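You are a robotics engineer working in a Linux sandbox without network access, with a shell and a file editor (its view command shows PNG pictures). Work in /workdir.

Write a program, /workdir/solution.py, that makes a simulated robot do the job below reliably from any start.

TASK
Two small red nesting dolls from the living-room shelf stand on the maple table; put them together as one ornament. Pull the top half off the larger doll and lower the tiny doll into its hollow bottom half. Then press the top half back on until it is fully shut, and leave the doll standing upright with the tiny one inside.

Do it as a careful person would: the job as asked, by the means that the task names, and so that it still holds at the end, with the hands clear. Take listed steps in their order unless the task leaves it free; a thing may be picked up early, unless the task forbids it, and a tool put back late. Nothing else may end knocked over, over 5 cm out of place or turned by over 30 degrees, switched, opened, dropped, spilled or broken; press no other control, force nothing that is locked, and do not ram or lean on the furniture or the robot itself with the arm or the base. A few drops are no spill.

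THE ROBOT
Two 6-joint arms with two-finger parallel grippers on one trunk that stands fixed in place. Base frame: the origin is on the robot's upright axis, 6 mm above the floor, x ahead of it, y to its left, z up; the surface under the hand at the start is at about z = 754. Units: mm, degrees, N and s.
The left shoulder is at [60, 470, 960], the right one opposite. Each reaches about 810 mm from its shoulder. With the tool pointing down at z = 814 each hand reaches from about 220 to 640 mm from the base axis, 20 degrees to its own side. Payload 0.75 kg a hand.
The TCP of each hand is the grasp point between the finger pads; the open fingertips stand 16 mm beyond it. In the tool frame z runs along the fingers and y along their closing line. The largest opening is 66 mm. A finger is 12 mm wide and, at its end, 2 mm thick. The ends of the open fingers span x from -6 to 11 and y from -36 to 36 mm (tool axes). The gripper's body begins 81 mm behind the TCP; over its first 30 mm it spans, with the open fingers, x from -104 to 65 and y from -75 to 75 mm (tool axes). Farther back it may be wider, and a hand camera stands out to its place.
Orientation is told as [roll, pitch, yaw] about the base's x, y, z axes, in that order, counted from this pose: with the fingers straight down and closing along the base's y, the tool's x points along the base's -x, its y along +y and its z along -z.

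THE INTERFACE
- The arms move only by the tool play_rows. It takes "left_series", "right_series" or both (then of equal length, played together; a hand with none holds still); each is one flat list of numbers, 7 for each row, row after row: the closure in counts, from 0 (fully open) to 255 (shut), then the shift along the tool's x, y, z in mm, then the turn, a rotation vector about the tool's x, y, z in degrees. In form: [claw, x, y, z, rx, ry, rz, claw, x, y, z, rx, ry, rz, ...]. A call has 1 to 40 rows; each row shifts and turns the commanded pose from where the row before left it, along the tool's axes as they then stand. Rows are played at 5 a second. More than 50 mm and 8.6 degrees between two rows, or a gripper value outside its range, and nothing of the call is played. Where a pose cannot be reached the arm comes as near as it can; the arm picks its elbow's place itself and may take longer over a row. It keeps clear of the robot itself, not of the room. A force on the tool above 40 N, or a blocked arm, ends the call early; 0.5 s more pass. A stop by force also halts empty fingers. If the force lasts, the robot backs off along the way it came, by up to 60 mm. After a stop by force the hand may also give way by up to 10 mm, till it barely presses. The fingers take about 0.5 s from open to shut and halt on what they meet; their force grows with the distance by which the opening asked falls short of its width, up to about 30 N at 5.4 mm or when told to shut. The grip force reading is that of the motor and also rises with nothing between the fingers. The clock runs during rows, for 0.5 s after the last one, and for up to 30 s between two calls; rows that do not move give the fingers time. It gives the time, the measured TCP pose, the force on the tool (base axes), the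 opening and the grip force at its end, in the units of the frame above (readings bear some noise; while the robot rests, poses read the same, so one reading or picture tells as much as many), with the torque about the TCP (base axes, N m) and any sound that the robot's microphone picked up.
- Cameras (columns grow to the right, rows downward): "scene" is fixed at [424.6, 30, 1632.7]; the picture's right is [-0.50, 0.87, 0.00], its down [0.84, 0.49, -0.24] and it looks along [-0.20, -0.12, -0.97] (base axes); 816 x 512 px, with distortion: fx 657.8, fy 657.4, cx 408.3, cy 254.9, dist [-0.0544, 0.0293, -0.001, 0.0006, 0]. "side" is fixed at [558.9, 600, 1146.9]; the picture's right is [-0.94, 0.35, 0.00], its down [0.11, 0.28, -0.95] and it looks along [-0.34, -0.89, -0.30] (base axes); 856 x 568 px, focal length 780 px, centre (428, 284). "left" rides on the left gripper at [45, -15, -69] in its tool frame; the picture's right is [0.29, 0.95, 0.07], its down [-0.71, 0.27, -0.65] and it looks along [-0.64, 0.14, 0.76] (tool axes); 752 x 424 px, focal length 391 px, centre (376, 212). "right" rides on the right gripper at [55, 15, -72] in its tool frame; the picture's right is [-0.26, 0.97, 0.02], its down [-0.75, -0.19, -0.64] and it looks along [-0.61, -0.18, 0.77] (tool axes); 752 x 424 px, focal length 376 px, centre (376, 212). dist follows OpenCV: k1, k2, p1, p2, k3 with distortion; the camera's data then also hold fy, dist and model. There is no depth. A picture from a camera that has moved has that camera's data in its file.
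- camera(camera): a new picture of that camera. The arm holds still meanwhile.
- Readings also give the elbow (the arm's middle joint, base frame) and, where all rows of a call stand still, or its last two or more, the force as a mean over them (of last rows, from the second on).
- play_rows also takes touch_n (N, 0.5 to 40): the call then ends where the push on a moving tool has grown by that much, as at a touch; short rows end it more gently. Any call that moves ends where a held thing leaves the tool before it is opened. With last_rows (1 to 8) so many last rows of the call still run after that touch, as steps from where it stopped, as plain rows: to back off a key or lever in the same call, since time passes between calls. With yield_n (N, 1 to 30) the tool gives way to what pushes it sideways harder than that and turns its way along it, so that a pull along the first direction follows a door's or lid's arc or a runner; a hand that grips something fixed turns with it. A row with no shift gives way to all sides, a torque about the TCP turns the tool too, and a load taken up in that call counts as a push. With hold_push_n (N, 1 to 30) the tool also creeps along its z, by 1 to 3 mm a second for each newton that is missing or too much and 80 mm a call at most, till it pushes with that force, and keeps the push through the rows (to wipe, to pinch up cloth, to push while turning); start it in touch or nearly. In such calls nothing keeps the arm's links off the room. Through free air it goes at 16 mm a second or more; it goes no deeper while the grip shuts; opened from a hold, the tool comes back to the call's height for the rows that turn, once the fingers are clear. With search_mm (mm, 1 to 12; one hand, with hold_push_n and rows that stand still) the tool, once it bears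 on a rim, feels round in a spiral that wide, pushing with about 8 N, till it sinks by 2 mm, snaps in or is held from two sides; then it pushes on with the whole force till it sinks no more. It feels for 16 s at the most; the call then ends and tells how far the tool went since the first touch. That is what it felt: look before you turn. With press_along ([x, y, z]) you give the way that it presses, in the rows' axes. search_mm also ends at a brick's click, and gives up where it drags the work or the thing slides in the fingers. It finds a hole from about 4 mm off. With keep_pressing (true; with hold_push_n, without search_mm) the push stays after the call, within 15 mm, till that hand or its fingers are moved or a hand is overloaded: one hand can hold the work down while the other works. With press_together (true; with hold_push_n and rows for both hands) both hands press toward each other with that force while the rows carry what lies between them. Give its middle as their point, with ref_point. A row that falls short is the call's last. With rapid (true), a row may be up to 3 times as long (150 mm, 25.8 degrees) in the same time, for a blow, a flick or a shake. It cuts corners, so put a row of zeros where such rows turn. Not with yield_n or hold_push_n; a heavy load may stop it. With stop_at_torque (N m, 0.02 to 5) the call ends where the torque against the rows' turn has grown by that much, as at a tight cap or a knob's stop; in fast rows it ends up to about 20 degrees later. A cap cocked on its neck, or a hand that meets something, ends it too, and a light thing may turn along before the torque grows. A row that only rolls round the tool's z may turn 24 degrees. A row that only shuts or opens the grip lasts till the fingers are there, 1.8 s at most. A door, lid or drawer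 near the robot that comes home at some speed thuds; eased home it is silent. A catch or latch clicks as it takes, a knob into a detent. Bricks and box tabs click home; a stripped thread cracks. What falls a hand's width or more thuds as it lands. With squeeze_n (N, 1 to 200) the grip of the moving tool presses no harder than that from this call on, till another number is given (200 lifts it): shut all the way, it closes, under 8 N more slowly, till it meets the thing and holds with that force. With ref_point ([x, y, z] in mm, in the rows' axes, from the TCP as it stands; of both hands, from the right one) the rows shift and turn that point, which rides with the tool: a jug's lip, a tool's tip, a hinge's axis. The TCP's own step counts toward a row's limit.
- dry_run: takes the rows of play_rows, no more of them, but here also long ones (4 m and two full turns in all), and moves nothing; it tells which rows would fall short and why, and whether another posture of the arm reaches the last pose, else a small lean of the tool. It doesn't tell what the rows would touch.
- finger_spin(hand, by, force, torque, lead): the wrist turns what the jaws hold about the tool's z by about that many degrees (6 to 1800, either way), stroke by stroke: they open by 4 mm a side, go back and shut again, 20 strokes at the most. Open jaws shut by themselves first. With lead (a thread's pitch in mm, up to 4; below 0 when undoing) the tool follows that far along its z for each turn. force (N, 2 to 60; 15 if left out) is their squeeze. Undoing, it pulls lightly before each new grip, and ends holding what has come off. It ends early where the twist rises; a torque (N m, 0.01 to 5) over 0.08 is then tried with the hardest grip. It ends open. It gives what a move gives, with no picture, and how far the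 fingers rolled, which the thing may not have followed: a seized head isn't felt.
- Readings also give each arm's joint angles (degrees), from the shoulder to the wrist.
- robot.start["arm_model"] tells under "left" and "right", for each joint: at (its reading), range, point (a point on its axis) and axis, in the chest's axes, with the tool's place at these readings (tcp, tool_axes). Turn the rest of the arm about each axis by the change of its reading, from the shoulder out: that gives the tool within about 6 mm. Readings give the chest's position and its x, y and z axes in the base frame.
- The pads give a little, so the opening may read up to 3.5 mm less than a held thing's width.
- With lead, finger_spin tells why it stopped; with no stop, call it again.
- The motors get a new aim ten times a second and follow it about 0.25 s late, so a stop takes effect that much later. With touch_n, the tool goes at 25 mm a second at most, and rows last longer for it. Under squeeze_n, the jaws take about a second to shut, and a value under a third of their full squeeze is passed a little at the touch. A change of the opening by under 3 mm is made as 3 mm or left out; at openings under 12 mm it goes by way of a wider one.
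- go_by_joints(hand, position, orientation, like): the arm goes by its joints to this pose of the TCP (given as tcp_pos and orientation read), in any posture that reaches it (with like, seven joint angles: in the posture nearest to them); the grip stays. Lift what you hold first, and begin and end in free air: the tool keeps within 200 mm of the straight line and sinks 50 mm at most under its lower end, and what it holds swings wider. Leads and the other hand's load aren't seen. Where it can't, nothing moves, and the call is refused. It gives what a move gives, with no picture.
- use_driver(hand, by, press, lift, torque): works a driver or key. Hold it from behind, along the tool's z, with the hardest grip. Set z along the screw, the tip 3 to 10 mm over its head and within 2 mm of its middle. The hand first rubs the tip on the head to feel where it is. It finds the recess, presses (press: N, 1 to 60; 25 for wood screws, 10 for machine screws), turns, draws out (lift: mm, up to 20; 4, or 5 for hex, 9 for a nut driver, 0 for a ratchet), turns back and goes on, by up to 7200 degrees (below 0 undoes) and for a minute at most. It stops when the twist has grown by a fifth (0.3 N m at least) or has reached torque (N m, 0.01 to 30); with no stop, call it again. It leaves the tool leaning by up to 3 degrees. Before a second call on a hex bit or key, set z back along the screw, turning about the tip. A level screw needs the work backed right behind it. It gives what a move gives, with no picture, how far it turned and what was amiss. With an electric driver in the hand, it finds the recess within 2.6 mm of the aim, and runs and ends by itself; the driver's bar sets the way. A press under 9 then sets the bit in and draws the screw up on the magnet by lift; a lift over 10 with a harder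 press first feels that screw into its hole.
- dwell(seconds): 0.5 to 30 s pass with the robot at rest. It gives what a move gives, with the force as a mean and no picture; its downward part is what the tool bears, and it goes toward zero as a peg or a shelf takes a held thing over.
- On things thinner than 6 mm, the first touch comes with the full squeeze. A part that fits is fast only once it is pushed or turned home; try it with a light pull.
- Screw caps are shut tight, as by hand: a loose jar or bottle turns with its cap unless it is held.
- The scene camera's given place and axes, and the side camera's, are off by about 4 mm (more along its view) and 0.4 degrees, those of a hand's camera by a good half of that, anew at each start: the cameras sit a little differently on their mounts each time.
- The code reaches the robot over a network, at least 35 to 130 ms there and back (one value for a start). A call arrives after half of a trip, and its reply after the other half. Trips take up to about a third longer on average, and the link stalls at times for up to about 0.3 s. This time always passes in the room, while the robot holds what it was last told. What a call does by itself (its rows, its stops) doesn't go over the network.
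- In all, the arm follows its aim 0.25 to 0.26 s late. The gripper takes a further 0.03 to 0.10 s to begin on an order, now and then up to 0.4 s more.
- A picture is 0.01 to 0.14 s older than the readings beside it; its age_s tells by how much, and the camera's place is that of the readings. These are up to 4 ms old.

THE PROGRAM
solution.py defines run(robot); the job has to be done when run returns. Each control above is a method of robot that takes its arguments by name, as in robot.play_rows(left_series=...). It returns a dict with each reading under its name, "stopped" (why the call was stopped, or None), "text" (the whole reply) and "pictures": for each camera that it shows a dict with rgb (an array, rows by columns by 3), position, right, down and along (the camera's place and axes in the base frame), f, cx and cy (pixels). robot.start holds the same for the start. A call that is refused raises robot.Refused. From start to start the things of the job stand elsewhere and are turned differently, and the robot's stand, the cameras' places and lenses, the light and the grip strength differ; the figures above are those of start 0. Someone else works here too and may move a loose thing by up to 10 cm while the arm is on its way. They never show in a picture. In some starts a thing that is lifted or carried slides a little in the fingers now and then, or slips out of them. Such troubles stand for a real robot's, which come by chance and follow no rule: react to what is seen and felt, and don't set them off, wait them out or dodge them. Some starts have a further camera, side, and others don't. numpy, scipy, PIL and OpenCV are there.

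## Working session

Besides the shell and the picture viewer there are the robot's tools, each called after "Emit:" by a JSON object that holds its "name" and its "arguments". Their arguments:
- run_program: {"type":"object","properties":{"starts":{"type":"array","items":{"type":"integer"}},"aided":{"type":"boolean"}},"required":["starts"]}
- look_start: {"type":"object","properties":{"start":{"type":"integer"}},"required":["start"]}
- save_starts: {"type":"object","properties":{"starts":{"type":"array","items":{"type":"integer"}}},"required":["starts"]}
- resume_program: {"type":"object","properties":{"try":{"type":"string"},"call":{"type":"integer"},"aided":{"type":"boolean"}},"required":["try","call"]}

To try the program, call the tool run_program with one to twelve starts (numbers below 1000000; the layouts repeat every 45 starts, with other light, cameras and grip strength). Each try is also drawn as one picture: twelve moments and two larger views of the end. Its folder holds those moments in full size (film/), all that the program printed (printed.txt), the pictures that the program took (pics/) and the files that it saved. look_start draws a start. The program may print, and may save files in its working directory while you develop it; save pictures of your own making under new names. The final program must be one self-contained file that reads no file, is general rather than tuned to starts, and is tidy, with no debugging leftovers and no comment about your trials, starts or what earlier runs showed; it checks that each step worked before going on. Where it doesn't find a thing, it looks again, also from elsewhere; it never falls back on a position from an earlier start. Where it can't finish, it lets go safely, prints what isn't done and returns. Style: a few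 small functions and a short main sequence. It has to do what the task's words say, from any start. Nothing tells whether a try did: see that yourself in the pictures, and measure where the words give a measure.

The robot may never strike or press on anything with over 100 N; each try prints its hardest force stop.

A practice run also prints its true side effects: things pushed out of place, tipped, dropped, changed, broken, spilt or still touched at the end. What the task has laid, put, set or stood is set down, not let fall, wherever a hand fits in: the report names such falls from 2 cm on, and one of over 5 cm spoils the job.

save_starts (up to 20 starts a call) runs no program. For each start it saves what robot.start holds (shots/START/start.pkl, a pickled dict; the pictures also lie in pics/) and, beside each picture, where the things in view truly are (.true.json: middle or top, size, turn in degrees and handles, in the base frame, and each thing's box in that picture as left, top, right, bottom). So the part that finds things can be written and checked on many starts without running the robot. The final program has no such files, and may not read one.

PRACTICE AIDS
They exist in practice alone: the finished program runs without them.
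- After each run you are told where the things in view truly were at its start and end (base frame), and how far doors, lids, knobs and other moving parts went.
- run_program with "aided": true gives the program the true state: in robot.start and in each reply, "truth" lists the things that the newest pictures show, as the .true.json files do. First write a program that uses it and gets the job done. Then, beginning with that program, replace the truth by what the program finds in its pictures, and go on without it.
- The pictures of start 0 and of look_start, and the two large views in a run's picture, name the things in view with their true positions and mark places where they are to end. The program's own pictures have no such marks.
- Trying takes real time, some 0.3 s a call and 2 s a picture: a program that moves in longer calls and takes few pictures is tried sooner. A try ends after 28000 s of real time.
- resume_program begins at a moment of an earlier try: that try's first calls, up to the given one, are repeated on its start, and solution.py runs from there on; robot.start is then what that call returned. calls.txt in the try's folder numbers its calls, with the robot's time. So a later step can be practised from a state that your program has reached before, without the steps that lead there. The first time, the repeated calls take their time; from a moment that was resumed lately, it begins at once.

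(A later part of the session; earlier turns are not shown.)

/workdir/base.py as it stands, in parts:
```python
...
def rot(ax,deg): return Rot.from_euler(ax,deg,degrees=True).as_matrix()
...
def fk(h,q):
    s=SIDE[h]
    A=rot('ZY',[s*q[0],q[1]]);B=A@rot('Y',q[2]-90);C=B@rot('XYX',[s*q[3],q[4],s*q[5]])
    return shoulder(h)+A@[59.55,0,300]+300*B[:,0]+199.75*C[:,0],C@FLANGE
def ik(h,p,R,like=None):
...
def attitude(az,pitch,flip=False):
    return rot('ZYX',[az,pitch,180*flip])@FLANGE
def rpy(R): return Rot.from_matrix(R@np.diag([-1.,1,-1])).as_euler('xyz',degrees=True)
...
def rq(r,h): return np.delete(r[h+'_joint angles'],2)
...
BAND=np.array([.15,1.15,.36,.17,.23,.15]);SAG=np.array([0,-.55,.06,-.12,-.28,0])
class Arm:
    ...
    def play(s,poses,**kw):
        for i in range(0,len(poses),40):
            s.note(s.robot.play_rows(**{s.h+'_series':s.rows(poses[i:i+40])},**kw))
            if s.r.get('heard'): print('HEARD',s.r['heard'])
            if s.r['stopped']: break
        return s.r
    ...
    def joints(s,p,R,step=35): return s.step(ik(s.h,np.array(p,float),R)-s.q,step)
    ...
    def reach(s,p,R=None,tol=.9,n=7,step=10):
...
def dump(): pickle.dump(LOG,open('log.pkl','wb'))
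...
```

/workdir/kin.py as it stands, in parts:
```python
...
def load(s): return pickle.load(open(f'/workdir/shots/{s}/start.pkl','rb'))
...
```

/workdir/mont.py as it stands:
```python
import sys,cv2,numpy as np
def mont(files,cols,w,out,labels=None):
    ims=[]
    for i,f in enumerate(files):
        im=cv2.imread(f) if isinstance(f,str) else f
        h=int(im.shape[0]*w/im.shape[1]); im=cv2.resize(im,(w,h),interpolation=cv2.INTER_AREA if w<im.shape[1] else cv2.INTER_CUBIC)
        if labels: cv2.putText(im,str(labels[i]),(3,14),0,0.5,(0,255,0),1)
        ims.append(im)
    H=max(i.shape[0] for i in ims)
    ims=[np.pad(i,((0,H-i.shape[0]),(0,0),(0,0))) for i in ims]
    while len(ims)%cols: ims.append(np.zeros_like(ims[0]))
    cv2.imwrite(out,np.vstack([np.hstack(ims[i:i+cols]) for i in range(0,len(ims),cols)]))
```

View /workdir/pics/m.png

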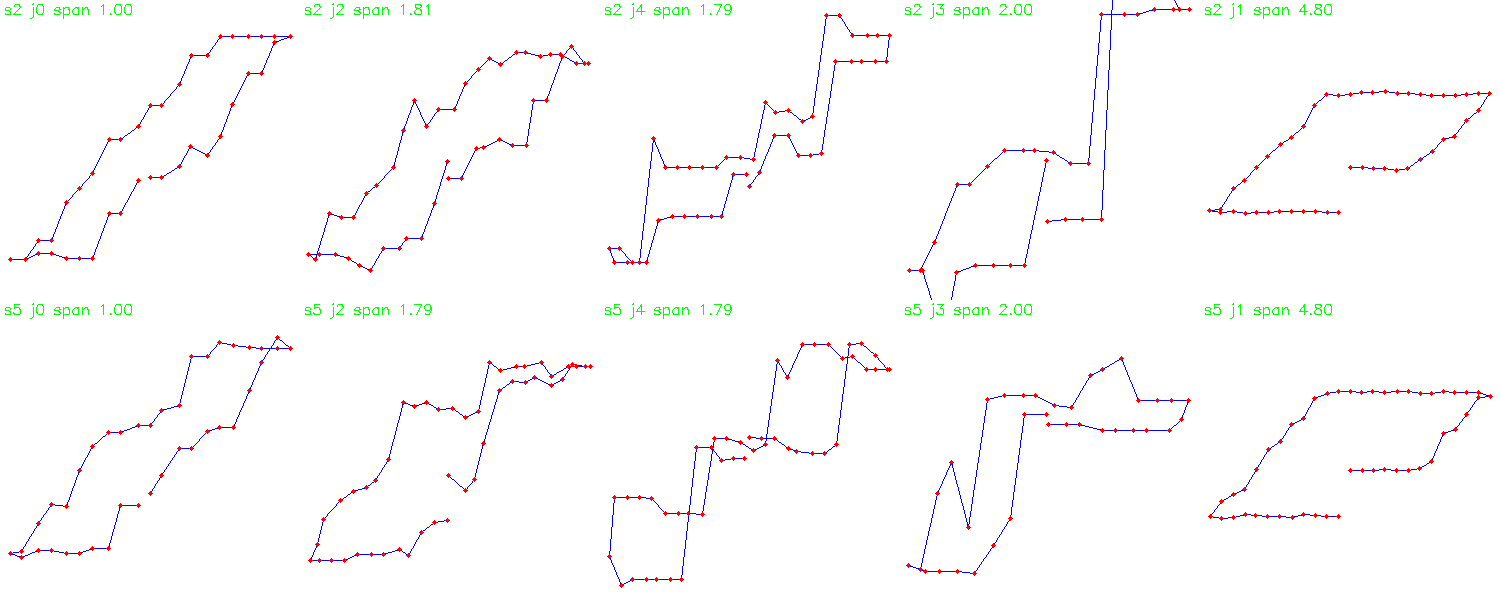

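```bash
cd /workdir && cat > an.py <<'EOF'
exec(open('base.py').read())
np.set_printoptions(precision=2,suppress=True,linewidth=200,floatmode='fixed')
o=pickle.load(open(f'runs/023_start5/ramp.pkl','rb'))
c0=o[0][2];q0=o[0][5];p0=fk('right',c0)[0];print(c0,q0)
for j in (4,2):
  for x in o:
    if x[0]==j: print(j,'%5.2f'%x[1],'cmd',np.round(fk('right',x[2])[0]-p0,1),'q',x[5]-q0,'pos',x[4]-o[0][4])
EOF
python3 an.py
```

```text
[ 47.61  47.42  71.75  43.63  24.23 -59.12] [ 47.50  47.90  71.40  43.50  24.60 -59.00]
4  0.00 cmd [ 0.00  0.00 -0.00] q [ 0.10  0.00 -0.20  0.20 -0.20 -0.10] pos [0.10 1.50 1.40]
4  0.08 cmd [-0.20 -0.10 -0.20] q [ 0.10  0.00  0.00  0.40 -0.20 -0.30] pos [-0.70  1.10  0.30]
4  0.16 cmd [-0.50 -0.00 -0.20] q [ 0.10  0.00  0.00  0.40 -0.20 -0.30] pos [-0.70  1.10  0.30]
4  0.24 cmd [-0.70 -0.00 -0.30] q [ 0.10  0.00  0.00  0.50 -0.20 -0.30] pos [-0.80  1.20  0.20]
4  0.32 cmd [-1.10 -0.10 -0.50] q [ 0.10  0.00  0.00  0.50 -0.20 -0.30] pos [-0.90  1.20  0.20]
4  0.40 cmd [-1.30 -0.10 -0.50] q [ 0.10  0.00  0.00  0.50 -0.20 -0.30] pos [-0.90  1.10  0.10]
4  0.48 cmd [-1.50 -0.20 -0.70] q [ 0.10  0.00  0.00  0.50 -0.20 -0.30] pos [-0.90  1.10  0.10]
4  0.56 cmd [-1.80 -0.10 -0.70] q [ 0.10  0.00  0.40  0.80 -0.20 -0.60] pos [-2.20  0.10 -2.20]
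4  0.64 cmd [-2.00 -0.20 -0.90] q [ 0.10  0.00  0.40  0.80  0.50 -0.60] pos [-4.40 -0.10 -2.80]
4  0.72 cmd [-2.30 -0.20 -1.00] q [ 0.10  0.00  0.40  0.60  0.50 -0.60] pos [-4.30 -0.30 -3.00]
4  0.80 cmd [-2.60 -0.20 -1.00] q [ 0.10  0.00  0.40  0.60  0.50 -0.60] pos [-4.20 -0.30 -3.00]
4  0.88 cmd [-2.80 -0.30 -1.20] q [ 0.10  0.00  0.40  0.60  0.40 -0.50] pos [-4.00 -0.30 -2.90]
4  0.90 cmd [-2.90 -0.20 -1.20] q [ 0.10  0.00  0.40  0.60  0.40 -0.50] pos [-4.00 -0.30 -2.90]
4  0.82 cmd [-2.70 -0.20 -1.10] q [ 0.10  0.00  0.40  0.60  0.40 -0.50] pos [-4.00 -0.30 -2.90]
4  0.74 cmd [-2.30 -0.20 -1.00] q [ 0.10  0.00  0.40  0.60  0.40 -0.50] pos [-4.00 -0.30 -2.90]
4  0.66 cmd [-2.10 -0.20 -0.90] q [ 0.10  0.00  0.40  0.50  0.40 -0.50] pos [-4.00 -0.40 -2.90]
4  0.58 cmd [-1.80 -0.10 -0.70] q [ 0.10  0.00  0.40  0.30  0.40 -0.40] pos [-3.90 -0.60 -3.10]
4  0.50 cmd [-1.60 -0.10 -0.70] q [ 0.10  0.00  0.40  0.30  0.40 -0.40] pos [-3.90 -0.60 -3.10]
4  0.42 cmd [-1.40 -0.10 -0.60] q [ 0.10  0.00  0.40  0.30  0.40 -0.40] pos [-3.90 -0.60 -3.10]
4  0.34 cmd [-1.10 -0.10 -0.50] q [ 0.10  0.00  0.40  0.30  0.40 -0.40] pos [-3.90 -0.60 -3.10]
4  0.26 cmd [-0.80 -0.10 -0.40] q [ 0.10  0.00  0.30  0.10  0.40 -0.10] pos [-3.60 -0.90 -3.40]
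4  0.18 cmd [-0.50 -0.00 -0.20] q [ 0.10  0.00  0.30  0.10  0.40 -0.10] pos [-3.70 -0.90 -3.40]
4  0.10 cmd [-0.30 -0.00 -0.20] q [ 0.10  0.00  0.30  0.40 -0.10 -0.30] pos [-1.90 -0.10 -2.20]
4  0.02 cmd [-0.10  0.10 -0.00] q [ 0.10  0.00  0.30  0.00 -0.10  0.00] pos [-1.70 -0.60 -2.50]
4 -0.06 cmd [0.20 0.00 0.10] q [ 0.10  0.00  0.30 -0.10 -0.10  0.10] pos [-2.00 -0.90 -2.70]
4 -0.14 cmd [0.40 0.00 0.10] q [ 0.10  0.00  0.30 -0.20  0.00  0.10] pos [-2.30 -1.00 -3.00]
4 -0.22 cmd [0.70 0.10 0.30] q [ 0.10  0.00  0.30 -0.20  0.00  0.10] pos [-2.30 -1.00 -3.00]
4 -0.30 cmd [1.00 0.10 0.40] q [ 0.10  0.00  0.30  0.00 -0.50  0.10] pos [-0.70 -0.80 -2.00]
4 -0.38 cmd [1.20 0.10 0.50] q [ 0.10  0.00  0.30  0.00 -0.50  0.10] pos [-0.70 -0.80 -1.90]
4 -0.46 cmd [1.50 0.10 0.60] q [ 0.10  0.00  0.30  0.00 -0.50  0.10] pos [-0.70 -0.80 -1.90]
4 -0.54 cmd [1.70 0.20 0.70] q [ 0.10  0.00  0.30  0.00 -0.50  0.10] pos [-0.70 -0.80 -1.90]
4 -0.62 cmd [2.00 0.20 0.80] q [ 0.10  0.00  0.30  0.00 -0.50  0.10] pos [-0.60 -0.80 -2.00]
4 -0.70 cmd [2.30 0.20 0.90] q [ 0.10  0.00  0.30  0.00 -0.50  0.10] pos [-0.60 -0.80 -1.90]
4 -0.78 cmd [2.50 0.20 1.00] q [ 0.10  0.00  0.30  0.00 -0.50  0.10] pos [-0.60 -0.80 -1.90]
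4 -0.86 cmd [2.80 0.20 1.10] q [ 0.10  0.00  0.30  0.00 -0.50  0.10] pos [-0.60 -0.80 -1.90]
4 -0.90 cmd [2.90 0.20 1.20] q [ 0.10  0.00  0.20  0.10 -0.90  0.10] pos [ 0.80  0.00 -0.60]
4 -0.82 cmd [2.60 0.30 1.10] q [ 0.10  0.00  0.20  0.10 -1.00  0.10] pos [ 1.20  0.00 -0.50]
4 -0.74 cmd [2.40 0.20 0.90] q [ 0.10  0.00  0.20  0.00 -1.00  0.10] pos [ 1.20 -0.10 -0.60]
4 -0.66 cmd [2.20 0.20 0.90] q [ 0.10  0.00  0.20  0.00 -1.00  0.10] pos [ 1.20 -0.10 -0.60]
4 -0.58 cmd [1.80 0.20 0.70] q [ 0.10  0.00  0.20  0.00 -1.00  0.10] pos [ 1.20 -0.10 -0.60]
4 -0.50 cmd [1.60 0.20 0.60] q [ 0.10  0.00  0.20  0.00 -1.00  0.10] pos [ 1.20 -0.10 -0.60]
4 -0.42 cmd [1.30 0.10 0.50] q [ 0.10  0.00  0.20  0.00 -1.00  0.10] pos [ 1.20 -0.10 -0.60]
4 -0.34 cmd [1.10 0.10 0.40] q [ 0.10  0.00  0.20 -0.20 -0.20  0.10] pos [-1.00 -0.50 -1.90]
4 -0.26 cmd [0.90 0.10 0.30] q [ 0.10  0.00  0.20 -0.20 -0.20  0.10] pos [-1.00 -0.50 -1.90]
4 -0.18 cmd [0.60 0.10 0.20] q [ 0.10  0.00  0.20  0.00 -0.20 -0.10] pos [-1.10 -0.30 -1.70]
4 -0.10 cmd [0.30 0.10 0.10] q [ 0.10  0.00  0.20  0.10 -0.20 -0.10] pos [-1.10 -0.30 -1.60]
4 -0.02 cmd [ 0.00  0.00 -0.00] q [ 0.10  0.00  0.20  0.10 -0.20 -0.20] pos [-1.10 -0.20 -1.60]
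2  0.00 cmd [ 0.00  0.00 -0.00] q [ 0.00  0.00  0.10 -0.30 -0.10  0.40] pos [ 0.00 -0.50 -1.20]
2  0.08 cmd [-0.30 -0.30 -0.60] q [ 0.00  0.00  0.10 -0.40 -0.10  0.50] pos [-0.20 -0.40 -1.30]
2  0.16 cmd [-0.50 -0.60 -1.10] q [ 0.00  0.00  0.10 -0.20 -0.20  0.40] pos [ 0.00 -0.10 -1.00]
2  0.24 cmd [-0.80 -0.80 -1.60] q [ 0.00  0.00  0.20  0.00 -0.40  0.20] pos [-0.30 -0.50 -1.60]
2  0.32 cmd [-1.10 -1.20 -2.20] q [ 0.10  0.00  0.70  0.40 -0.60 -0.20] pos [-1.40 -1.30 -3.80]
2  0.40 cmd [-1.40 -1.50 -2.70] q [ 0.10  0.00  0.70  0.40 -0.10 -0.30] pos [-3.30 -1.60 -4.50]
2  0.48 cmd [-1.60 -1.80 -3.30] q [ 0.10  0.00  0.70  0.30 -0.10 -0.30] pos [-3.20 -1.60 -4.50]
2  0.56 cmd [-1.90 -2.00 -3.80] q [ 0.10  0.00  0.70  0.30 -0.20 -0.30] pos [-3.00 -1.60 -4.40]
2  0.64 cmd [-2.20 -2.40 -4.40] q [ 0.10  0.00  0.70  0.60 -0.40 -0.60] pos [-2.40 -1.10 -4.00]
2  0.72 cmd [-2.50 -2.70 -4.90] q [ 0.10  0.00  0.70  0.60 -0.40 -0.70] pos [-2.40 -1.10 -4.00]
2  0.80 cmd [-2.70 -3.00 -5.40] q [ 0.10  0.00  0.80  0.10 -0.20 -0.20] pos [-2.90 -2.10 -5.10]
2  0.88 cmd [-3.00 -3.30 -6.00] q [ 0.10  0.00  0.80 -0.20 -0.20  0.10] pos [-3.00 -2.50 -5.50]
2  0.90 cmd [-3.00 -3.40 -6.20] q [ 0.10  0.00  0.80 -0.20 -0.20  0.10] pos [-3.00 -2.50 -5.50]
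2  0.82 cmd [-2.80 -3.00 -5.60] q [ 0.10  0.00  0.80 -0.20 -0.20  0.10] pos [-3.00 -2.50 -5.50]
2  0.74 cmd [-2.50 -2.80 -5.00] q [ 0.10  0.00  0.80 -0.20 -0.20  0.10] pos [-3.00 -2.50 -5.50]
2  0.66 cmd [-2.20 -2.50 -4.50] q [ 0.10  0.00  0.80 -0.30 -0.10  0.20] pos [-3.20 -2.60 -5.60]
2  0.58 cmd [-2.00 -2.20 -4.00] q [ 0.10  0.00  0.80 -0.20  0.10  0.20] pos [-3.90 -2.60 -5.90]
2  0.50 cmd [-1.70 -1.80 -3.40] q [ 0.10  0.00  0.80  0.10  0.10 -0.10] pos [-4.10 -2.20 -5.60]
2  0.42 cmd [-1.40 -1.60 -2.80] q [ 0.10  0.00  0.80  0.10  0.10 -0.10] pos [-4.10 -2.20 -5.60]
2  0.34 cmd [-1.10 -1.30 -2.30] q [ 0.10  0.00  0.80 -0.10  0.10  0.10] pos [-3.90 -2.40 -5.80]
2  0.26 cmd [-0.90 -0.90 -1.80] q [ 0.10  0.00  0.80 -0.20  0.10  0.20] pos [-4.00 -2.50 -5.90]
2  0.18 cmd [-0.60 -0.70 -1.30] q [ 0.10  0.00  0.60  0.00  0.20 -0.10] pos [-3.30 -1.50 -4.20]
2  0.10 cmd [-0.30 -0.40 -0.60] q [ 0.10  0.00  0.60  0.10  0.20 -0.30] pos [-3.40 -1.40 -4.10]
2  0.02 cmd [-0.00 -0.10 -0.10] q [ 0.10  0.00  0.60  0.10  0.20 -0.30] pos [-3.40 -1.40 -4.10]
2 -0.06 cmd [0.20 0.30 0.40] q [ 0.10  0.00  0.60  0.00  0.20 -0.20] pos [-3.30 -1.60 -4.20]
2 -0.14 cmd [0.50 0.50 0.90] q [ 0.10  0.00  0.60 -0.10 -0.10  0.10] pos [-2.60 -1.80 -4.30]
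2 -0.22 cmd [0.80 0.80 1.60] q [ 0.10  0.00  0.60 -0.30 -0.10  0.30] pos [-2.40 -1.90 -4.40]
2 -0.30 cmd [1.00 1.10 2.10] q [ 0.10  0.00  0.60 -0.30 -0.10  0.30] pos [-2.40 -2.00 -4.40]
2 -0.38 cmd [1.30 1.40 2.60] q [ 0.10  0.00  0.20 -0.80 -0.10  0.80] pos [-1.10 -1.20 -2.40]
2 -0.46 cmd [1.60 1.70 3.10] q [ 0.10  0.00  0.00 -1.00 -0.10  1.10] pos [-0.70 -0.60 -1.60]
2 -0.54 cmd [1.80 1.90 3.70] q [ 0.10  0.00  0.00  0.60 -0.10 -0.50] pos [-0.80  1.30  0.60]
2 -0.62 cmd [2.10 2.30 4.30] q [ 0.10  0.00  0.00  0.70 -0.20 -0.60] pos [-0.80  1.40  0.70]
2 -0.70 cmd [2.30 2.60 4.80] q [ 0.10  0.00  0.00  0.50 -0.20 -0.40] pos [-0.70  1.20  0.50]
2 -0.78 cmd [2.70 2.90 5.40] q [ 0.10  0.00 -0.20  0.10 -0.20  0.10] pos [0.10 1.50 1.80]
2 -0.86 cmd [2.80 3.10 5.90] q [ 0.10  0.00 -0.40 -0.20 -0.20  0.30] pos [1.00 1.80 2.50]
2 -0.90 cmd [3.00 3.30 6.20] q [ 0.10  0.00 -0.40 -0.30 -0.20  0.50] pos [1.10 1.70 2.50]
2 -0.82 cmd [2.80 3.00 5.60] q [ 0.10  0.00 -0.40 -0.30 -0.20  0.50] pos [1.10 1.70 2.50]
2 -0.74 cmd [2.50 2.70 5.10] q [ 0.10  0.00 -0.40 -0.30 -0.20  0.50] pos [1.10 1.70 2.50]
2 -0.66 cmd [2.20 2.50 4.50] q [ 0.10  0.00 -0.40  0.20 -0.20  0.00] pos [0.90 2.30 2.90]
2 -0.58 cmd [1.90 2.20 4.00] q [ 0.10  0.00 -0.40 -0.10 -0.20  0.20] pos [1.00 1.90 2.60]
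2 -0.50 cmd [1.70 1.80 3.40] q [ 0.10  0.00 -0.40 -0.10 -0.20  0.20] pos [1.00 1.90 2.60]
2 -0.42 cmd [1.40 1.50 2.90] q [ 0.10  0.00 -0.40 -0.10 -0.20  0.20] pos [1.00 1.90 2.60]
2 -0.34 cmd [1.10 1.20 2.30] q [ 0.10  0.00 -0.40  0.10 -0.20  0.10] pos [0.90 2.10 2.80]
2 -0.26 cmd [0.80 1.00 1.80] q [ 0.10  0.00 -0.40  0.50 -0.20 -0.40] pos [0.90 2.60 3.30]
2 -0.18 cmd [0.60 0.60 1.20] q [ 0.10  0.00 -0.30 -0.50 -0.20  0.40] pos [0.60 1.10 1.60]
2 -0.10 cmd [0.30 0.40 0.70] q [ 0.10  0.00 -0.30 -0.20 -0.20  0.30] pos [0.40 1.50 1.80]
2 -0.02 cmd [0.00 0.10 0.20] q [ 0.10  0.00 -0.20  0.20 -0.20 -0.10] pos [0.10 1.60 1.50]
```

```bash
cd /workdir && cat > e.py <<'EOF'
def run(robot):
    T=Arm(robot,'right',claw=130)
    T.joints([460,50,830],attitude(72,45));T.reach(np.array([460,50,830.]),attitude(72,45))
    out=[]
    for j,st,n in ((5,.1,30),(4,.1,30),(3,.1,30),(1,.3,20),(0,.3,25)):
        for sg in (1,-1):
          for i in range(n):
            d=np.zeros(6);d[j]=st*sg;T.play([(T.p+T.R@d[:3],T.R@Rot.from_rotvec(d[3:],degrees=True).as_matrix())])
            out.append((j,(T.p,T.R),ik('right',T.p,T.R,T.q),T.q,T.pos,rq(T.r,'right')))
    pickle.dump(out,open('ramp.pkl','wb'));print(T.r['text'])
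EOF
cat base.py e.py > solution.py; sed -n 5,12p runs/023_start5/calls.txt | cut -c1-300
```

```text
5 7.6 s play_rows
6 8.5 s play_rows
7 9.3 s play_rows
8 10.2 s play_rows
9 11.0 s play_rows
10 11.8 s play_rows
11 12.7 s play_rows
12 13.5 s play_rows
```

Emit:
{"name": "run_program", "arguments": {"starts": [5], "aided": true}}

```text
start 5: the program ran to its end; ended at 234 s after 272 calls; force stops 0; side effects: none; picture: runs/024_start5/film.png
truly, at the start (base frame, mm): second smallest nesting doll middle [446.0, 92.0, 780.0], turned 103.0 degrees; smallest nesting doll middle [366.0, 51.0, 785.0], turned 51.0 degrees; top of the second smallest nesting doll middle [446.0, 92.0, 808.0], turned 103.0 degrees; tea timer middle [637.0, 326.0, 828.0], turned 46.0 degrees; poetry book middle [632.0, -234.0, 798.0], turned 49.0 degrees; travel book middle [632.0, -234.0, 777.0], turned 62.0 degrees; tumbler middle [628.0, 419.0, 811.0], turned 40.0 degrees
truly, at the end (base frame, mm): second smallest nesting doll middle [446.0, 92.0, 780.0], turned 103.0 degrees; smallest nesting doll middle [366.0, 51.0, 785.0], turned 51.0 degrees; top of the second smallest nesting doll middle [446.0, 92.0, 808.0], turned 103.0 degrees; poetry book middle [632.0, -234.0, 798.0], turned 49.0 degrees; travel book middle [632.0, -234.0, 777.0], turned 62.0 degrees; tea timer middle [637.0, 326.0, 828.0], turned 46.0 degrees; tumbler middle [628.0, 419.0, 811.0], turned 40.0 degrees; wooden tray middle [898.0, 96.0, 796.0], turned 95.0 degrees
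time_s: 234.2
left_tcp_pos: [366.4, 201.6, 1023.0]
left_orientation: [0.5, 0.5, 0.0]
left_force: [-2.8, 2.7, -2.4]
left_ft_torque: [-0.11, -0.23, -0.02]
left_grip_width: 66.0
left_finger_force: 0.0
left_joint angles: [41.2, 10.0, 0.0, 84.3, 0.0, 86.5, 41.1]
left_elbow: [143.0, 397.0, 1245.2]
right_tcp_pos: [457.3, 47.6, 824.2]
right_orientation: [-0.5, -44.5, 72.0]
right_force: [-9.6, -8.1, -1.0]
right_ft_torque: [0.14, -0.31, -0.22]
right_grip_width: 32.0
right_finger_force: 0.1
right_joint angles: [47.5, 47.9, 0.0, 72.2, 43.7, 24.2, -59.1]
right_elbow: [237.1, -276.0, 1117.0]
right joints allow a turn about the tool's z of: [230.0, -110.0]
chest position: [-0.1, -0.1, 960.0]
chest axes: [[1.0, 0.0, 0.0], [0.0, 1.0, 0.0], [0.0, 0.0, 1.0]]
```

```bash
cd /workdir && cat > an.py <<'EOF'
exec(open('base.py').read())
from mont import mont
o=pickle.load(open(f'runs/024_start5/ramp.pkl','rb'))
C=np.array([x[2] for x in o]);Q=np.array([x[5] for x in o]);ims=[]
for j in range(6):
    im=np.full((170,1500,3),255,np.uint8);k=150/max(np.ptp(np.r_[C[:,j],Q[:,j]]),1);m=(C[:,j].max()+C[:,j].min())/2
    for X,col in ((C,(255,0,0)),(Q,(0,0,255))): cv2.polylines(im,[np.c_[np.arange(len(X))*5.5,85-(X[:,j]-m)*k].astype(np.int32)],False,col)
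    ims.append(im)
mont(ims,1,1500,'pics/m.png',['j%d span %.1f'%(j,np.ptp(C[:,j])) for j in range(6)])
EOF
python3 an.py
```

```text
(no output)
```

View /workdir/pics/m.png

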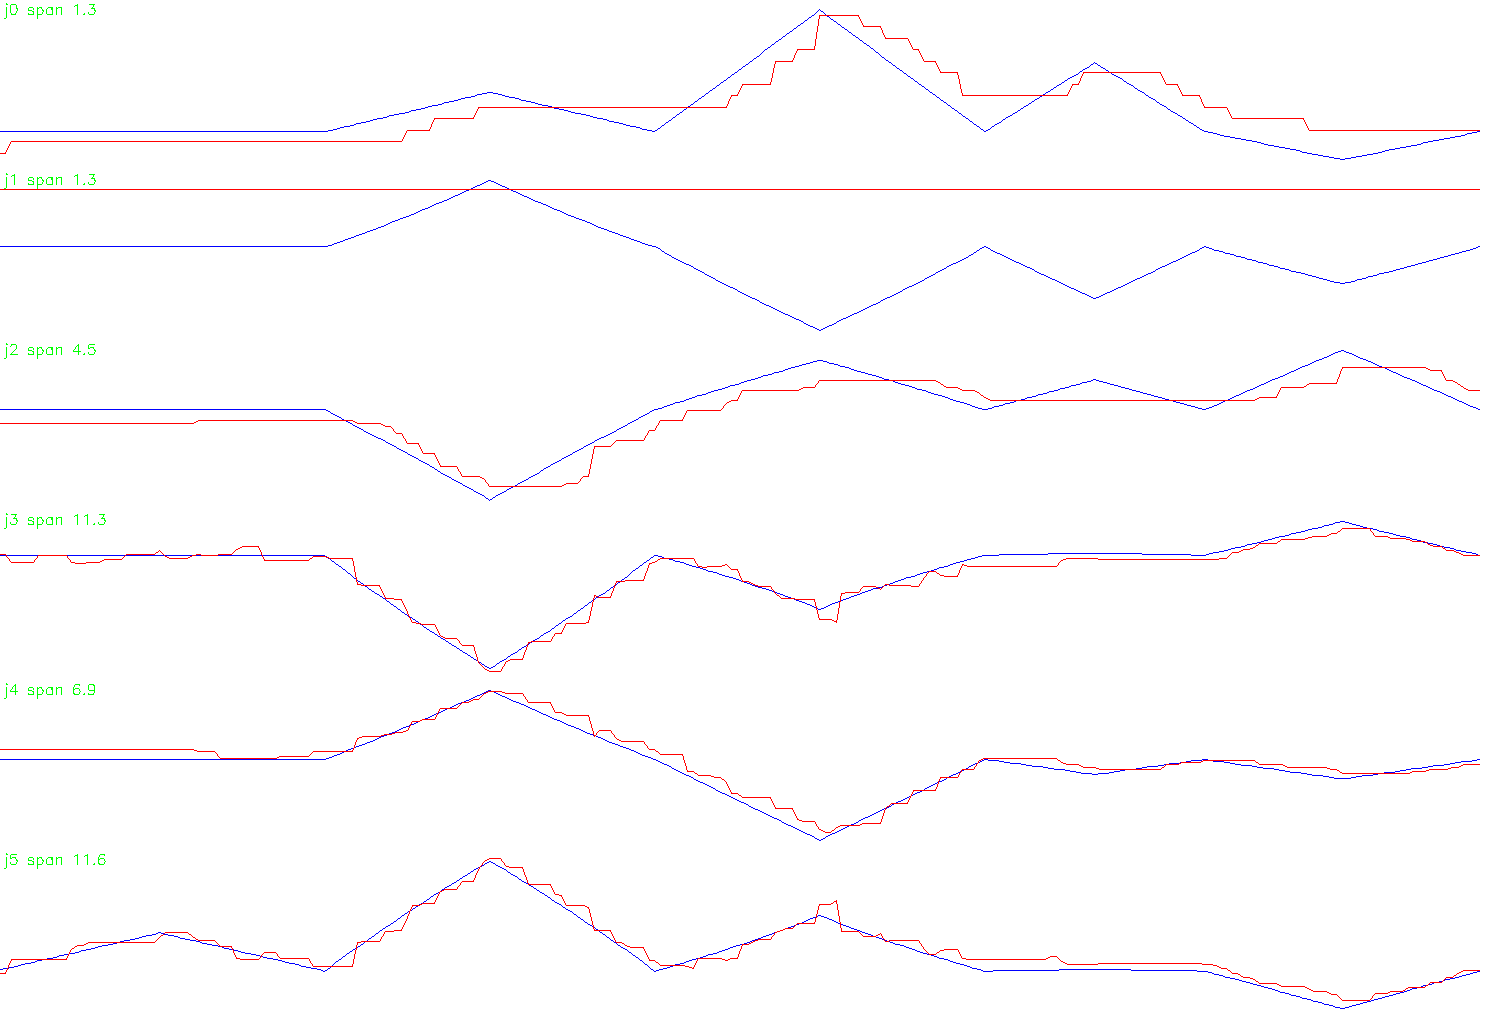

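```bash
cd /workdir && cat > an.py <<'EOF'
exec(open('base.py').read())
o=pickle.load(open(f'runs/024_start5/ramp.pkl','rb'))
np.set_printoptions(precision=2,suppress=True,linewidth=200,floatmode='fixed')
Q=np.array([x[5] for x in o])
for i,x in enumerate(o[:125]):
    print(i,rpy(x[1][1]),'cmd',x[2]-o[0][2],'q',x[5]-Q[0],'*' if abs(Q[i]-Q[i-1]).max()>.15 else '')
EOF
python3 an.py | head -100
```

```text
0 [ -0.82 -45.32  72.37] cmd [0.00 0.00 0.00 0.00 0.00 0.00] q [0.00 0.00 0.00 0.00 0.00 0.00] *
1 [ -0.72 -45.32  72.22] cmd [0.00 0.00 0.00 0.00 0.00 0.10] q [0.00 0.00 0.00 0.00 0.00 0.00] 
2 [ -0.62 -45.32  72.08] cmd [ 0.00  0.00  0.00 -0.00  0.00  0.20] q [ 0.10  0.00  0.00 -0.60  0.00  1.10] *
3 [ -0.51 -45.32  71.94] cmd [ 0.00  0.00  0.00 -0.00  0.00  0.30] q [ 0.10  0.00  0.00 -0.60  0.00  1.10] 
4 [ -0.41 -45.32  71.80] cmd [ 0.00  0.00  0.00 -0.00  0.00  0.40] q [ 0.10  0.00  0.00 -0.60  0.00  1.10] 
5 [ -0.31 -45.32  71.66] cmd [ 0.00  0.00  0.00 -0.00  0.00  0.50] q [ 0.10  0.00  0.00 -0.60  0.00  1.10] 
6 [ -0.21 -45.32  71.51] cmd [0.00 0.00 0.00 0.00 0.00 0.60] q [ 0.10  0.00  0.00 -0.60  0.00  1.10] 
7 [ -0.11 -45.32  71.37] cmd [0.00 0.00 0.00 0.00 0.00 0.70] q [ 0.10  0.00  0.00 -0.10  0.00  1.10] *
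8 [ -0.01 -45.32  71.23] cmd [ 0.00  0.00  0.00  0.00 -0.00  0.80] q [ 0.10  0.00  0.00 -0.10  0.00  1.10] 
9 [  0.09 -45.32  71.09] cmd [ 0.00  0.00  0.00  0.00 -0.00  0.90] q [ 0.10  0.00  0.00 -0.10  0.00  1.10] 
10 [  0.19 -45.32  70.94] cmd [ 0.00  0.00  0.00  0.00 -0.00  1.00] q [ 0.10  0.00  0.00 -0.10  0.00  1.10] 
11 [  0.29 -45.32  70.80] cmd [ 0.00  0.00  0.00 -0.00 -0.00  1.10] q [ 0.10  0.00  0.00 -0.10  0.00  1.10] 
12 [  0.40 -45.32  70.66] cmd [ 0.00  0.00  0.00 -0.00 -0.00  1.20] q [ 0.10  0.00  0.00 -0.10  0.00  1.10] 
13 [  0.50 -45.32  70.52] cmd [ 0.00  0.00  0.00  0.00 -0.00  1.30] q [ 0.10  0.00  0.00 -0.60  0.00  1.90] *
14 [  0.60 -45.32  70.38] cmd [ 0.00  0.00  0.00 -0.00 -0.00  1.40] q [ 0.10  0.00  0.00 -0.70  0.00  2.20] *
15 [  0.70 -45.32  70.23] cmd [ 0.00  0.00  0.00 -0.00 -0.00  1.50] q [ 0.10  0.00  0.00 -0.70  0.00  2.20] 
16 [  0.80 -45.32  70.09] cmd [ 0.00  0.00  0.00 -0.00  0.00  1.60] q [ 0.10  0.00  0.00 -0.60  0.00  2.40] *
17 [  0.90 -45.31  69.95] cmd [ 0.00  0.00  0.00  0.00 -0.00  1.70] q [ 0.10  0.00  0.00 -0.60  0.00  2.40] 
18 [  1.00 -45.31  69.81] cmd [ 0.00  0.00  0.00  0.00 -0.00  1.80] q [ 0.10  0.00  0.00 -0.60  0.00  2.40] 
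19 [  1.10 -45.31  69.66] cmd [ 0.00  0.00  0.00  0.00 -0.00  1.90] q [ 0.10  0.00  0.00 -0.40  0.00  2.40] *
20 [  1.20 -45.31  69.52] cmd [ 0.00  0.00  0.00  0.00 -0.00  2.00] q [ 0.10  0.00  0.00 -0.40  0.00  2.40] 
21 [  1.31 -45.31  69.38] cmd [0.00 0.00 0.00 0.00 0.00 2.10] q [ 0.10  0.00  0.00 -0.40  0.00  2.40] 
22 [  1.41 -45.30  69.24] cmd [0.00 0.00 0.00 0.00 0.00 2.20] q [ 0.10  0.00  0.00 -0.40  0.00  2.40] 
23 [  1.51 -45.30  69.10] cmd [0.00 0.00 0.00 0.00 0.00 2.30] q [0.10 0.00 0.00 0.00 0.00 2.40] *
24 [  1.61 -45.30  68.95] cmd [ 0.00  0.00  0.00 -0.00  0.00  2.40] q [0.10 0.00 0.00 0.00 0.00 2.40] 
25 [  1.71 -45.30  68.81] cmd [0.00 0.00 0.00 0.00 0.00 2.50] q [0.10 0.00 0.00 0.00 0.00 2.40] 
26 [  1.81 -45.29  68.67] cmd [ 0.00  0.00  0.00 -0.00 -0.00  2.60] q [0.10 0.00 0.00 0.00 0.00 2.40] 
27 [  1.91 -45.29  68.53] cmd [ 0.00  0.00  0.00  0.00 -0.00  2.70] q [0.10 0.00 0.00 0.00 0.00 2.40] 
28 [  2.01 -45.29  68.39] cmd [ 0.00  0.00  0.00 -0.00  0.00  2.80] q [0.10 0.00 0.00 0.00 0.00 2.40] 
29 [  2.11 -45.28  68.24] cmd [ 0.00  0.00  0.00 -0.00 -0.00  2.90] q [0.10 0.00 0.00 0.30 0.00 2.80] *
30 [  2.01 -45.29  68.39] cmd [ 0.00  0.00  0.00  0.00 -0.00  2.80] q [ 0.10  0.00  0.00 -0.20  0.00  3.20] *
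31 [  1.91 -45.29  68.53] cmd [ 0.00  0.00  0.00  0.00 -0.00  2.70] q [ 0.10  0.00  0.00 -0.30  0.00  3.20] 
32 [  1.81 -45.29  68.67] cmd [ 0.00  0.00  0.00  0.00 -0.00  2.60] q [ 0.10  0.00  0.00 -0.30  0.00  3.20] 
33 [  1.71 -45.30  68.81] cmd [0.00 0.00 0.00 0.00 0.00 2.50] q [ 0.10  0.00  0.00 -0.30  0.00  3.20] 
34 [  1.61 -45.30  68.95] cmd [ 0.00  0.00  0.00 -0.00  0.00  2.40] q [ 0.10  0.00  0.00 -0.30  0.00  3.20] 
35 [  1.51 -45.30  69.10] cmd [ 0.00  0.00  0.00 -0.00 -0.00  2.30] q [ 0.10  0.00  0.00 -0.10  0.00  2.90] *
36 [  1.41 -45.30  69.24] cmd [ 0.00  0.00  0.00 -0.00 -0.00  2.20] q [ 0.10  0.00  0.10  0.00 -0.10  2.60] *
37 [  1.31 -45.31  69.38] cmd [ 0.00  0.00  0.00  0.00 -0.00  2.10] q [ 0.10  0.00  0.10 -0.10 -0.10  2.60] 
38 [  1.20 -45.31  69.52] cmd [ 0.00  0.00  0.00 -0.00 -0.00  2.00] q [ 0.10  0.00  0.10 -0.10 -0.10  2.60] 
39 [  1.10 -45.31  69.66] cmd [0.00 0.00 0.00 0.00 0.00 1.90] q [ 0.10  0.00  0.10 -0.10 -0.10  2.60] 
40 [  1.00 -45.31  69.81] cmd [ 0.00  0.00  0.00  0.00 -0.00  1.80] q [ 0.10  0.00  0.10  0.00 -0.40  2.10] *
41 [  0.90 -45.31  69.95] cmd [ 0.00  0.00  0.00 -0.00 -0.00  1.70] q [ 0.10  0.00  0.10  0.00 -0.40  2.10] 
42 [  0.80 -45.32  70.09] cmd [ 0.00  0.00  0.00 -0.00  0.00  1.60] q [ 0.10  0.00  0.10  0.00 -0.40  2.10] 
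43 [  0.70 -45.32  70.23] cmd [ 0.00  0.00  0.00 -0.00  0.00  1.50] q [ 0.10  0.00  0.10  0.40 -0.40  1.20] *
44 [  0.60 -45.32  70.38] cmd [ 0.00  0.00  0.00 -0.00  0.00  1.40] q [ 0.10  0.00  0.10  0.60 -0.40  1.10] *
45 [  0.50 -45.32  70.52] cmd [ 0.00  0.00  0.00 -0.00  0.00  1.30] q [ 0.10  0.00  0.10  0.60 -0.40  1.10] 
46 [  0.40 -45.32  70.66] cmd [ 0.00  0.00  0.00 -0.00  0.00  1.20] q [ 0.10  0.00  0.10  0.60 -0.40  1.10] 
47 [  0.29 -45.32  70.80] cmd [ 0.00  0.00  0.00 -0.00  0.00  1.10] q [ 0.10  0.00  0.10  0.60 -0.40  1.10] 
48 [  0.19 -45.32  70.94] cmd [ 0.00  0.00  0.00 -0.00  0.00  1.00] q [ 0.10  0.00  0.10 -0.50 -0.40  1.60] *
49 [  0.09 -45.32  71.09] cmd [ 0.00  0.00  0.00 -0.00  0.00  0.90] q [ 0.10  0.00  0.10 -0.50 -0.40  1.60] 
50 [ -0.01 -45.32  71.23] cmd [ 0.00  0.00  0.00 -0.00  0.00  0.80] q [ 0.10  0.00  0.10 -0.50 -0.40  1.60] 
51 [ -0.11 -45.32  71.37] cmd [ 0.00  0.00  0.00 -0.00  0.00  0.70] q [ 0.10  0.00  0.10 -0.50 -0.30  1.20] *
52 [ -0.21 -45.32  71.51] cmd [ 0.00  0.00  0.00 -0.00  0.00  0.60] q [ 0.10  0.00  0.10 -0.50 -0.30  1.20] 
53 [ -0.31 -45.32  71.66] cmd [ 0.00  0.00  0.00 -0.00  0.00  0.50] q [ 0.10  0.00  0.10 -0.50 -0.30  1.20] 
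54 [ -0.41 -45.32  71.80] cmd [ 0.00  0.00  0.00 -0.00  0.00  0.40] q [ 0.10  0.00  0.10 -0.50 -0.30  1.20] 
55 [ -0.51 -45.32  71.94] cmd [ 0.00  0.00  0.00 -0.00  0.00  0.30] q [ 0.10  0.00  0.10 -0.50 -0.30  1.20] 
56 [ -0.62 -45.32  72.08] cmd [ 0.00  0.00  0.00 -0.00  0.00  0.20] q [ 0.10  0.00  0.10 -0.50 -0.30  1.20] 
57 [ -0.72 -45.32  72.22] cmd [ 0.00  0.00  0.00 -0.00  0.00  0.10] q [ 0.10  0.00  0.10 -0.20 -0.10  0.50] *
58 [ -0.82 -45.32  72.37] cmd [ 0.00  0.00  0.00 -0.00  0.00  0.00] q [ 0.10  0.00  0.10 -0.20 -0.10  0.50] 
59 [ -0.92 -45.31  72.51] cmd [ 0.00  0.00  0.00 -0.00  0.00 -0.10] q [ 0.10  0.00  0.10 -0.20 -0.10  0.50] 
60 [ -0.92 -45.21  72.51] cmd [ 0.01  0.02 -0.09 -0.32  0.10  0.22] q [ 0.10  0.00  0.10 -0.30 -0.10  0.50] 
61 [ -0.92 -45.11  72.50] cmd [ 0.02  0.03 -0.17 -0.64  0.19  0.54] q [ 0.10  0.00  0.10 -0.30 -0.10  0.50] 
62 [ -0.91 -45.01  72.50] cmd [ 0.03  0.05 -0.26 -0.96  0.29  0.86] q [ 0.10  0.00  0.10 -0.30 -0.10  0.50] 
63 [ -0.91 -44.91  72.50] cmd [ 0.05  0.07 -0.35 -1.28  0.39  1.17] q [ 0.10  0.00  0.10 -0.30 -0.10  0.50] 
64 [ -0.91 -44.81  72.50] cmd [ 0.06  0.08 -0.43 -1.59  0.49  1.49] q [ 0.10  0.00  0.10 -0.30 -0.10  0.50] 
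65 [ -0.91 -44.71  72.49] cmd [ 0.07  0.10 -0.52 -1.90  0.59  1.79] q [ 0.10  0.00  0.00 -2.30  0.50  2.40] *
66 [ -0.91 -44.61  72.49] cmd [ 0.08  0.12 -0.61 -2.21  0.69  2.10] q [ 0.10  0.00  0.00 -2.40  0.60  2.50] 
67 [ -0.91 -44.51  72.49] cmd [ 0.09  0.13 -0.70 -2.52  0.79  2.41] q [ 0.10  0.00  0.00 -2.40  0.60  2.50] 
68 [ -0.90 -44.41  72.49] cmd [ 0.10  0.15 -0.79 -2.82  0.89  2.71] q [ 0.10  0.00  0.00 -2.40  0.60  2.50] 
69 [ -0.90 -44.31  72.49] cmd [ 0.11  0.17 -0.88 -3.12  0.99  3.01] q [ 0.10  0.00  0.00 -2.40  0.60  2.50] 
70 [ -0.90 -44.21  72.48] cmd [ 0.13  0.19 -0.96 -3.42  1.10  3.31] q [ 0.10  0.00 -0.10 -3.40  0.70  3.30] *
71 [ -0.90 -44.11  72.48] cmd [ 0.14  0.21 -1.05 -3.72  1.20  3.61] q [ 0.10  0.00 -0.10 -3.40  0.70  3.30] 
72 [ -0.90 -44.01  72.48] cmd [ 0.15  0.23 -1.14 -4.01  1.30  3.90] q [ 0.10  0.00 -0.30 -3.50  0.80  3.40] *
73 [ -0.90 -43.91  72.48] cmd [ 0.16  0.25 -1.23 -4.31  1.41  4.19] q [ 0.10  0.00 -0.30 -3.50  0.80  3.40] 
74 [ -0.90 -43.81  72.47] cmd [ 0.17  0.26 -1.32 -4.60  1.52  4.48] q [ 0.20  0.00 -0.60 -4.50  0.90  4.40] *
75 [ -0.89 -43.71  72.47] cmd [ 0.18  0.28 -1.42 -4.88  1.62  4.77] q [ 0.20  0.00 -0.60 -5.20  1.30  5.30] *
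76 [ -0.89 -43.61  72.47] cmd [ 0.19  0.30 -1.51 -5.17  1.73  5.05] q [ 0.20  0.00 -0.60 -5.30  1.30  5.30] 
77 [ -0.89 -43.51  72.47] cmd [ 0.21  0.32 -1.60 -5.45  1.84  5.33] q [ 0.20  0.00 -0.90 -5.40  1.40  5.50] *
78 [ -0.89 -43.41  72.47] cmd [ 0.22  0.34 -1.69 -5.73  1.95  5.61] q [ 0.20  0.00 -0.90 -5.40  1.40  5.50] 
79 [ -0.89 -43.31  72.46] cmd [ 0.23  0.36 -1.78 -6.01  2.06  5.89] q [ 0.30  0.00 -0.90 -5.40  1.40  5.50] 
80 [ -0.89 -43.21  72.46] cmd [ 0.24  0.38 -1.87 -6.29  2.17  6.17] q [ 0.30  0.00 -1.30 -6.20  1.90  6.40] *
81 [ -0.89 -43.11  72.46] cmd [ 0.25  0.41 -1.97 -6.57  2.28  6.44] q [ 0.30  0.00 -1.30 -6.50  1.90  6.60] *
82 [ -0.88 -43.01  72.46] cmd [ 0.26  0.43 -2.06 -6.84  2.40  6.71] q [ 0.30  0.00 -1.30 -6.50  1.90  6.60] 
83 [ -0.88 -42.91  72.46] cmd [ 0.27  0.45 -2.15 -7.11  2.51  6.98] q [ 0.30  0.00 -1.30 -6.50  1.90  6.60] 
84 [ -0.88 -42.81  72.45] cmd [ 0.29  0.47 -2.25 -7.38  2.62  7.25] q [ 0.30  0.00 -1.60 -7.00  2.20  7.20] *
85 [ -0.88 -42.71  72.45] cmd [ 0.30  0.49 -2.34 -7.64  2.74  7.51] q [ 0.30  0.00 -1.60 -7.00  2.20  7.20] 
86 [ -0.88 -42.61  72.45] cmd [ 0.31  0.51 -2.44 -7.91  2.85  7.77] q [ 0.30  0.00 -1.60 -7.00  2.30  7.20] 
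87 [ -0.88 -42.51  72.45] cmd [ 0.32  0.54 -2.53 -8.17  2.97  8.04] q [ 0.40  0.00 -1.60 -8.30  2.30  8.20] *
88 [ -0.88 -42.41  72.45] cmd [ 0.33  0.56 -2.62 -8.43  3.08  8.29] q [ 0.40  0.00 -1.70 -8.80  2.60  8.80] *
89 [ -0.87 -42.31  72.44] cmd [ 0.34  0.58 -2.72 -8.69  3.20  8.55] q [ 0.40  0.00 -1.90 -9.00  2.70  9.00] *
90 [ -0.88 -42.41  72.45] cmd [ 0.33  0.56 -2.62 -8.43  3.08  8.29] q [ 0.40  0.00 -1.90 -9.00  2.70  9.00] 
91 [ -0.88 -42.51  72.45] cmd [ 0.32  0.54 -2.53 -8.17  2.97  8.04] q [ 0.40  0.00 -1.90 -9.00  2.70  9.00] 
92 [ -0.88 -42.61  72.45] cmd [ 0.31  0.51 -2.44 -7.91  2.85  7.77] q [ 0.40  0.00 -1.90 -8.20  2.60  8.40] *
93 [ -0.88 -42.71  72.45] cmd [ 0.30  0.49 -2.34 -7.64  2.74  7.51] q [ 0.40  0.00 -1.90 -8.10  2.60  8.30] 
94 [ -0.88 -42.81  72.45] cmd [ 0.29  0.47 -2.25 -7.38  2.62  7.25] q [ 0.40  0.00 -1.90 -8.10  2.60  8.30] 
95 [ -0.88 -42.91  72.46] cmd [ 0.27  0.45 -2.15 -7.11  2.51  6.98] q [ 0.40  0.00 -1.90 -8.10  2.60  8.30] 
96 [ -0.88 -43.01  72.46] cmd [ 0.26  0.43 -2.06 -6.84  2.40  6.71] q [ 0.40  0.00 -1.90 -6.80  2.20  7.00] *
97 [ -0.89 -43.11  72.46] cmd [ 0.25  0.41 -1.97 -6.57  2.28  6.44] q [ 0.40  0.00 -1.90 -6.70  2.20  7.00] 
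98 [ -0.89 -43.21  72.46] cmd [ 0.24  0.38 -1.87 -6.29  2.17  6.17] q [ 0.40  0.00 -1.90 -6.70  2.20  7.00] 
99 [ -0.89 -43.31  72.46] cmd [ 0.23  0.36 -1.78 -6.01  2.06  5.89] q [ 0.40  0.00 -1.90 -6.70  2.20  7.00] 
```

```bash
cd /workdir && cat > an.py <<'EOF'
exec(open('base.py').read())
o=pickle.load(open(f'runs/024_start5/ramp.pkl','rb'))[:180]
Q=np.array([x[5] for x in o]);RR=np.array([x[1][1] for x in o]);PP=np.array([x[1][0] for x in o]);C=np.array([x[2] for x in o])
def u(v): return v/np.linalg.norm(v,axis=-1,keepdims=True)
def two(R,a,b,n=2):
    X=u(R[:,:,a].round(n));Y=R[:,:,b].round(n);Y=u(Y-X*(X*Y).sum(1)[:,None]);M=np.zeros_like(R);M[:,:,a]=X;M[:,:,b]=Y;c=3-a-b;M[:,:,c]=np.cross(M[:,:,(c+1)%3],M[:,:,(c+2)%3]);return M
def svd(R): U,_,V=np.linalg.svd(R.round(2));return U@V
HY={'%d%d'%(a,b):(lambda R,a=a,b=b:two(R,a,b)) for a in range(3) for b in range(3) if a!=b}
HY.update(svd=svd,quat=lambda R:Rot.from_quat(Rot.from_matrix(R).as_quat().round(2)).as_matrix(),rv=lambda R:Rot.from_rotvec(Rot.from_matrix(R).as_rotvec().round(2)).as_matrix(),none=lambda R:R,eul=lambda R:Rot.from_euler('xyz',Rot.from_matrix(R).as_euler('xyz').round(2)).as_matrix())
J=np.array([[ (ik('right',p,Rot.from_rotvec(d*1e-4).as_matrix()@R)-c)/1e-4 for d in np.eye(3)] for p,R,c in zip(PP,RR,C)])
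rng=np.random.default_rng(0)
for k,f in HY.items():
    res=[]
    for d in np.r_[[[0,0,0]],rng.uniform(-.1,.1,(60,3)),rng.uniform(-.7,.7,(500,3))]:
        R=f(Rot.from_rotvec(d,degrees=True).as_matrix()@RR);c=C+np.einsum('ni,nij->nj',Rot.from_matrix(R@RR.transpose(0,2,1)).as_rotvec(),J)
        sag=(c-Q).mean(0);pred=np.clip(Q[:-1],c[1:]-sag-BAND,c[1:]-sag+BAND);res.append((np.std((pred-Q[1:])[:,3:]),*d))
    print(k,np.round(res[0][0],3),np.round(min(res),3).tolist())
EOF
python3 an.py
```

```text
01 0.501 [0.433, -0.005, -0.09, 0.143]
02 0.484 [0.434, -0.076, -0.625, 0.434]
10 0.505 [0.444, -0.56, -0.524, 0.387]
12 0.478 [0.438, 0.003, -0.658, 0.082]
20 0.488 [0.44, 0.268, 0.076, -0.566]
21 0.485 [0.436, 0.19, 0.134, -0.512]
svd 0.412 [0.387, 0.01, -0.055, 0.055]
quat 0.978 [0.761, -0.338, 0.51, -0.139]
rv 0.499 [0.444, 0.402, 0.02, 0.427]
none 0.351 [0.351, 0.09, 0.165, -0.133]
eul 0.498 [0.433, 0.019, -0.513, 0.52]
```

```bash
cd /workdir && python3 - <<'EOF'
s=open('an.py').read().split("for k,f in HY.items():")[0]
exec(s)
for k,f in HY.items():
    res=[]
    for psi in np.arange(0,360 if k in('quat','rv') else 90 if k not in('eul','none') else 1,.04):
        Z=rot('z',psi);R=Z.T@f(Z@RR);c=C+np.einsum('ni,nij->nj',Rot.from_matrix(R@RR.transpose(0,2,1)).as_rotvec(),J)
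        sag=(c-Q).mean(0);pred=np.clip(Q[:-1],c[1:]-sag-BAND,c[1:]-sag+BAND);res.append((np.std((pred-Q[1:])[:,3:]),psi))
    print(k,np.round(sorted(res)[:4],3).tolist())
EOF
```

```text
01 [[0.43, 18.24], [0.431, 19.96], [0.432, 19.76], [0.432, 17.64]]
02 [[0.425, 19.72], [0.426, 20.56], [0.428, 20.52], [0.429, 18.12]]
10 [[0.43, 19.72], [0.43, 53.52], [0.432, 18.0], [0.432, 19.76]]
12 [[0.431, 18.0], [0.433, 19.72], [0.433, 18.04], [0.434, 17.48]]
20 [[0.422, 21.36], [0.423, 20.56], [0.423, 18.92], [0.425, 20.52]]
21 [[0.421, 27.8], [0.421, 21.36], [0.422, 19.72], [0.425, 21.32]]
svd [[0.378, 10.52], [0.379, 9.88], [0.379, 9.84], [0.383, 9.68]]
quat [[0.662, 278.4], [0.662, 98.4], [0.664, 278.36], [0.664, 98.36]]
rv [[0.406, 112.52], [0.412, 112.56], [0.414, 103.48], [0.416, 103.6]]
none [[0.351, 0.56], [0.351, 0.08], [0.351, 0.16], [0.351, 0.2]]
eul [[0.486, 0.64], [0.488, 0.08], [0.491, 0.92], [0.491, 0.48]]
```

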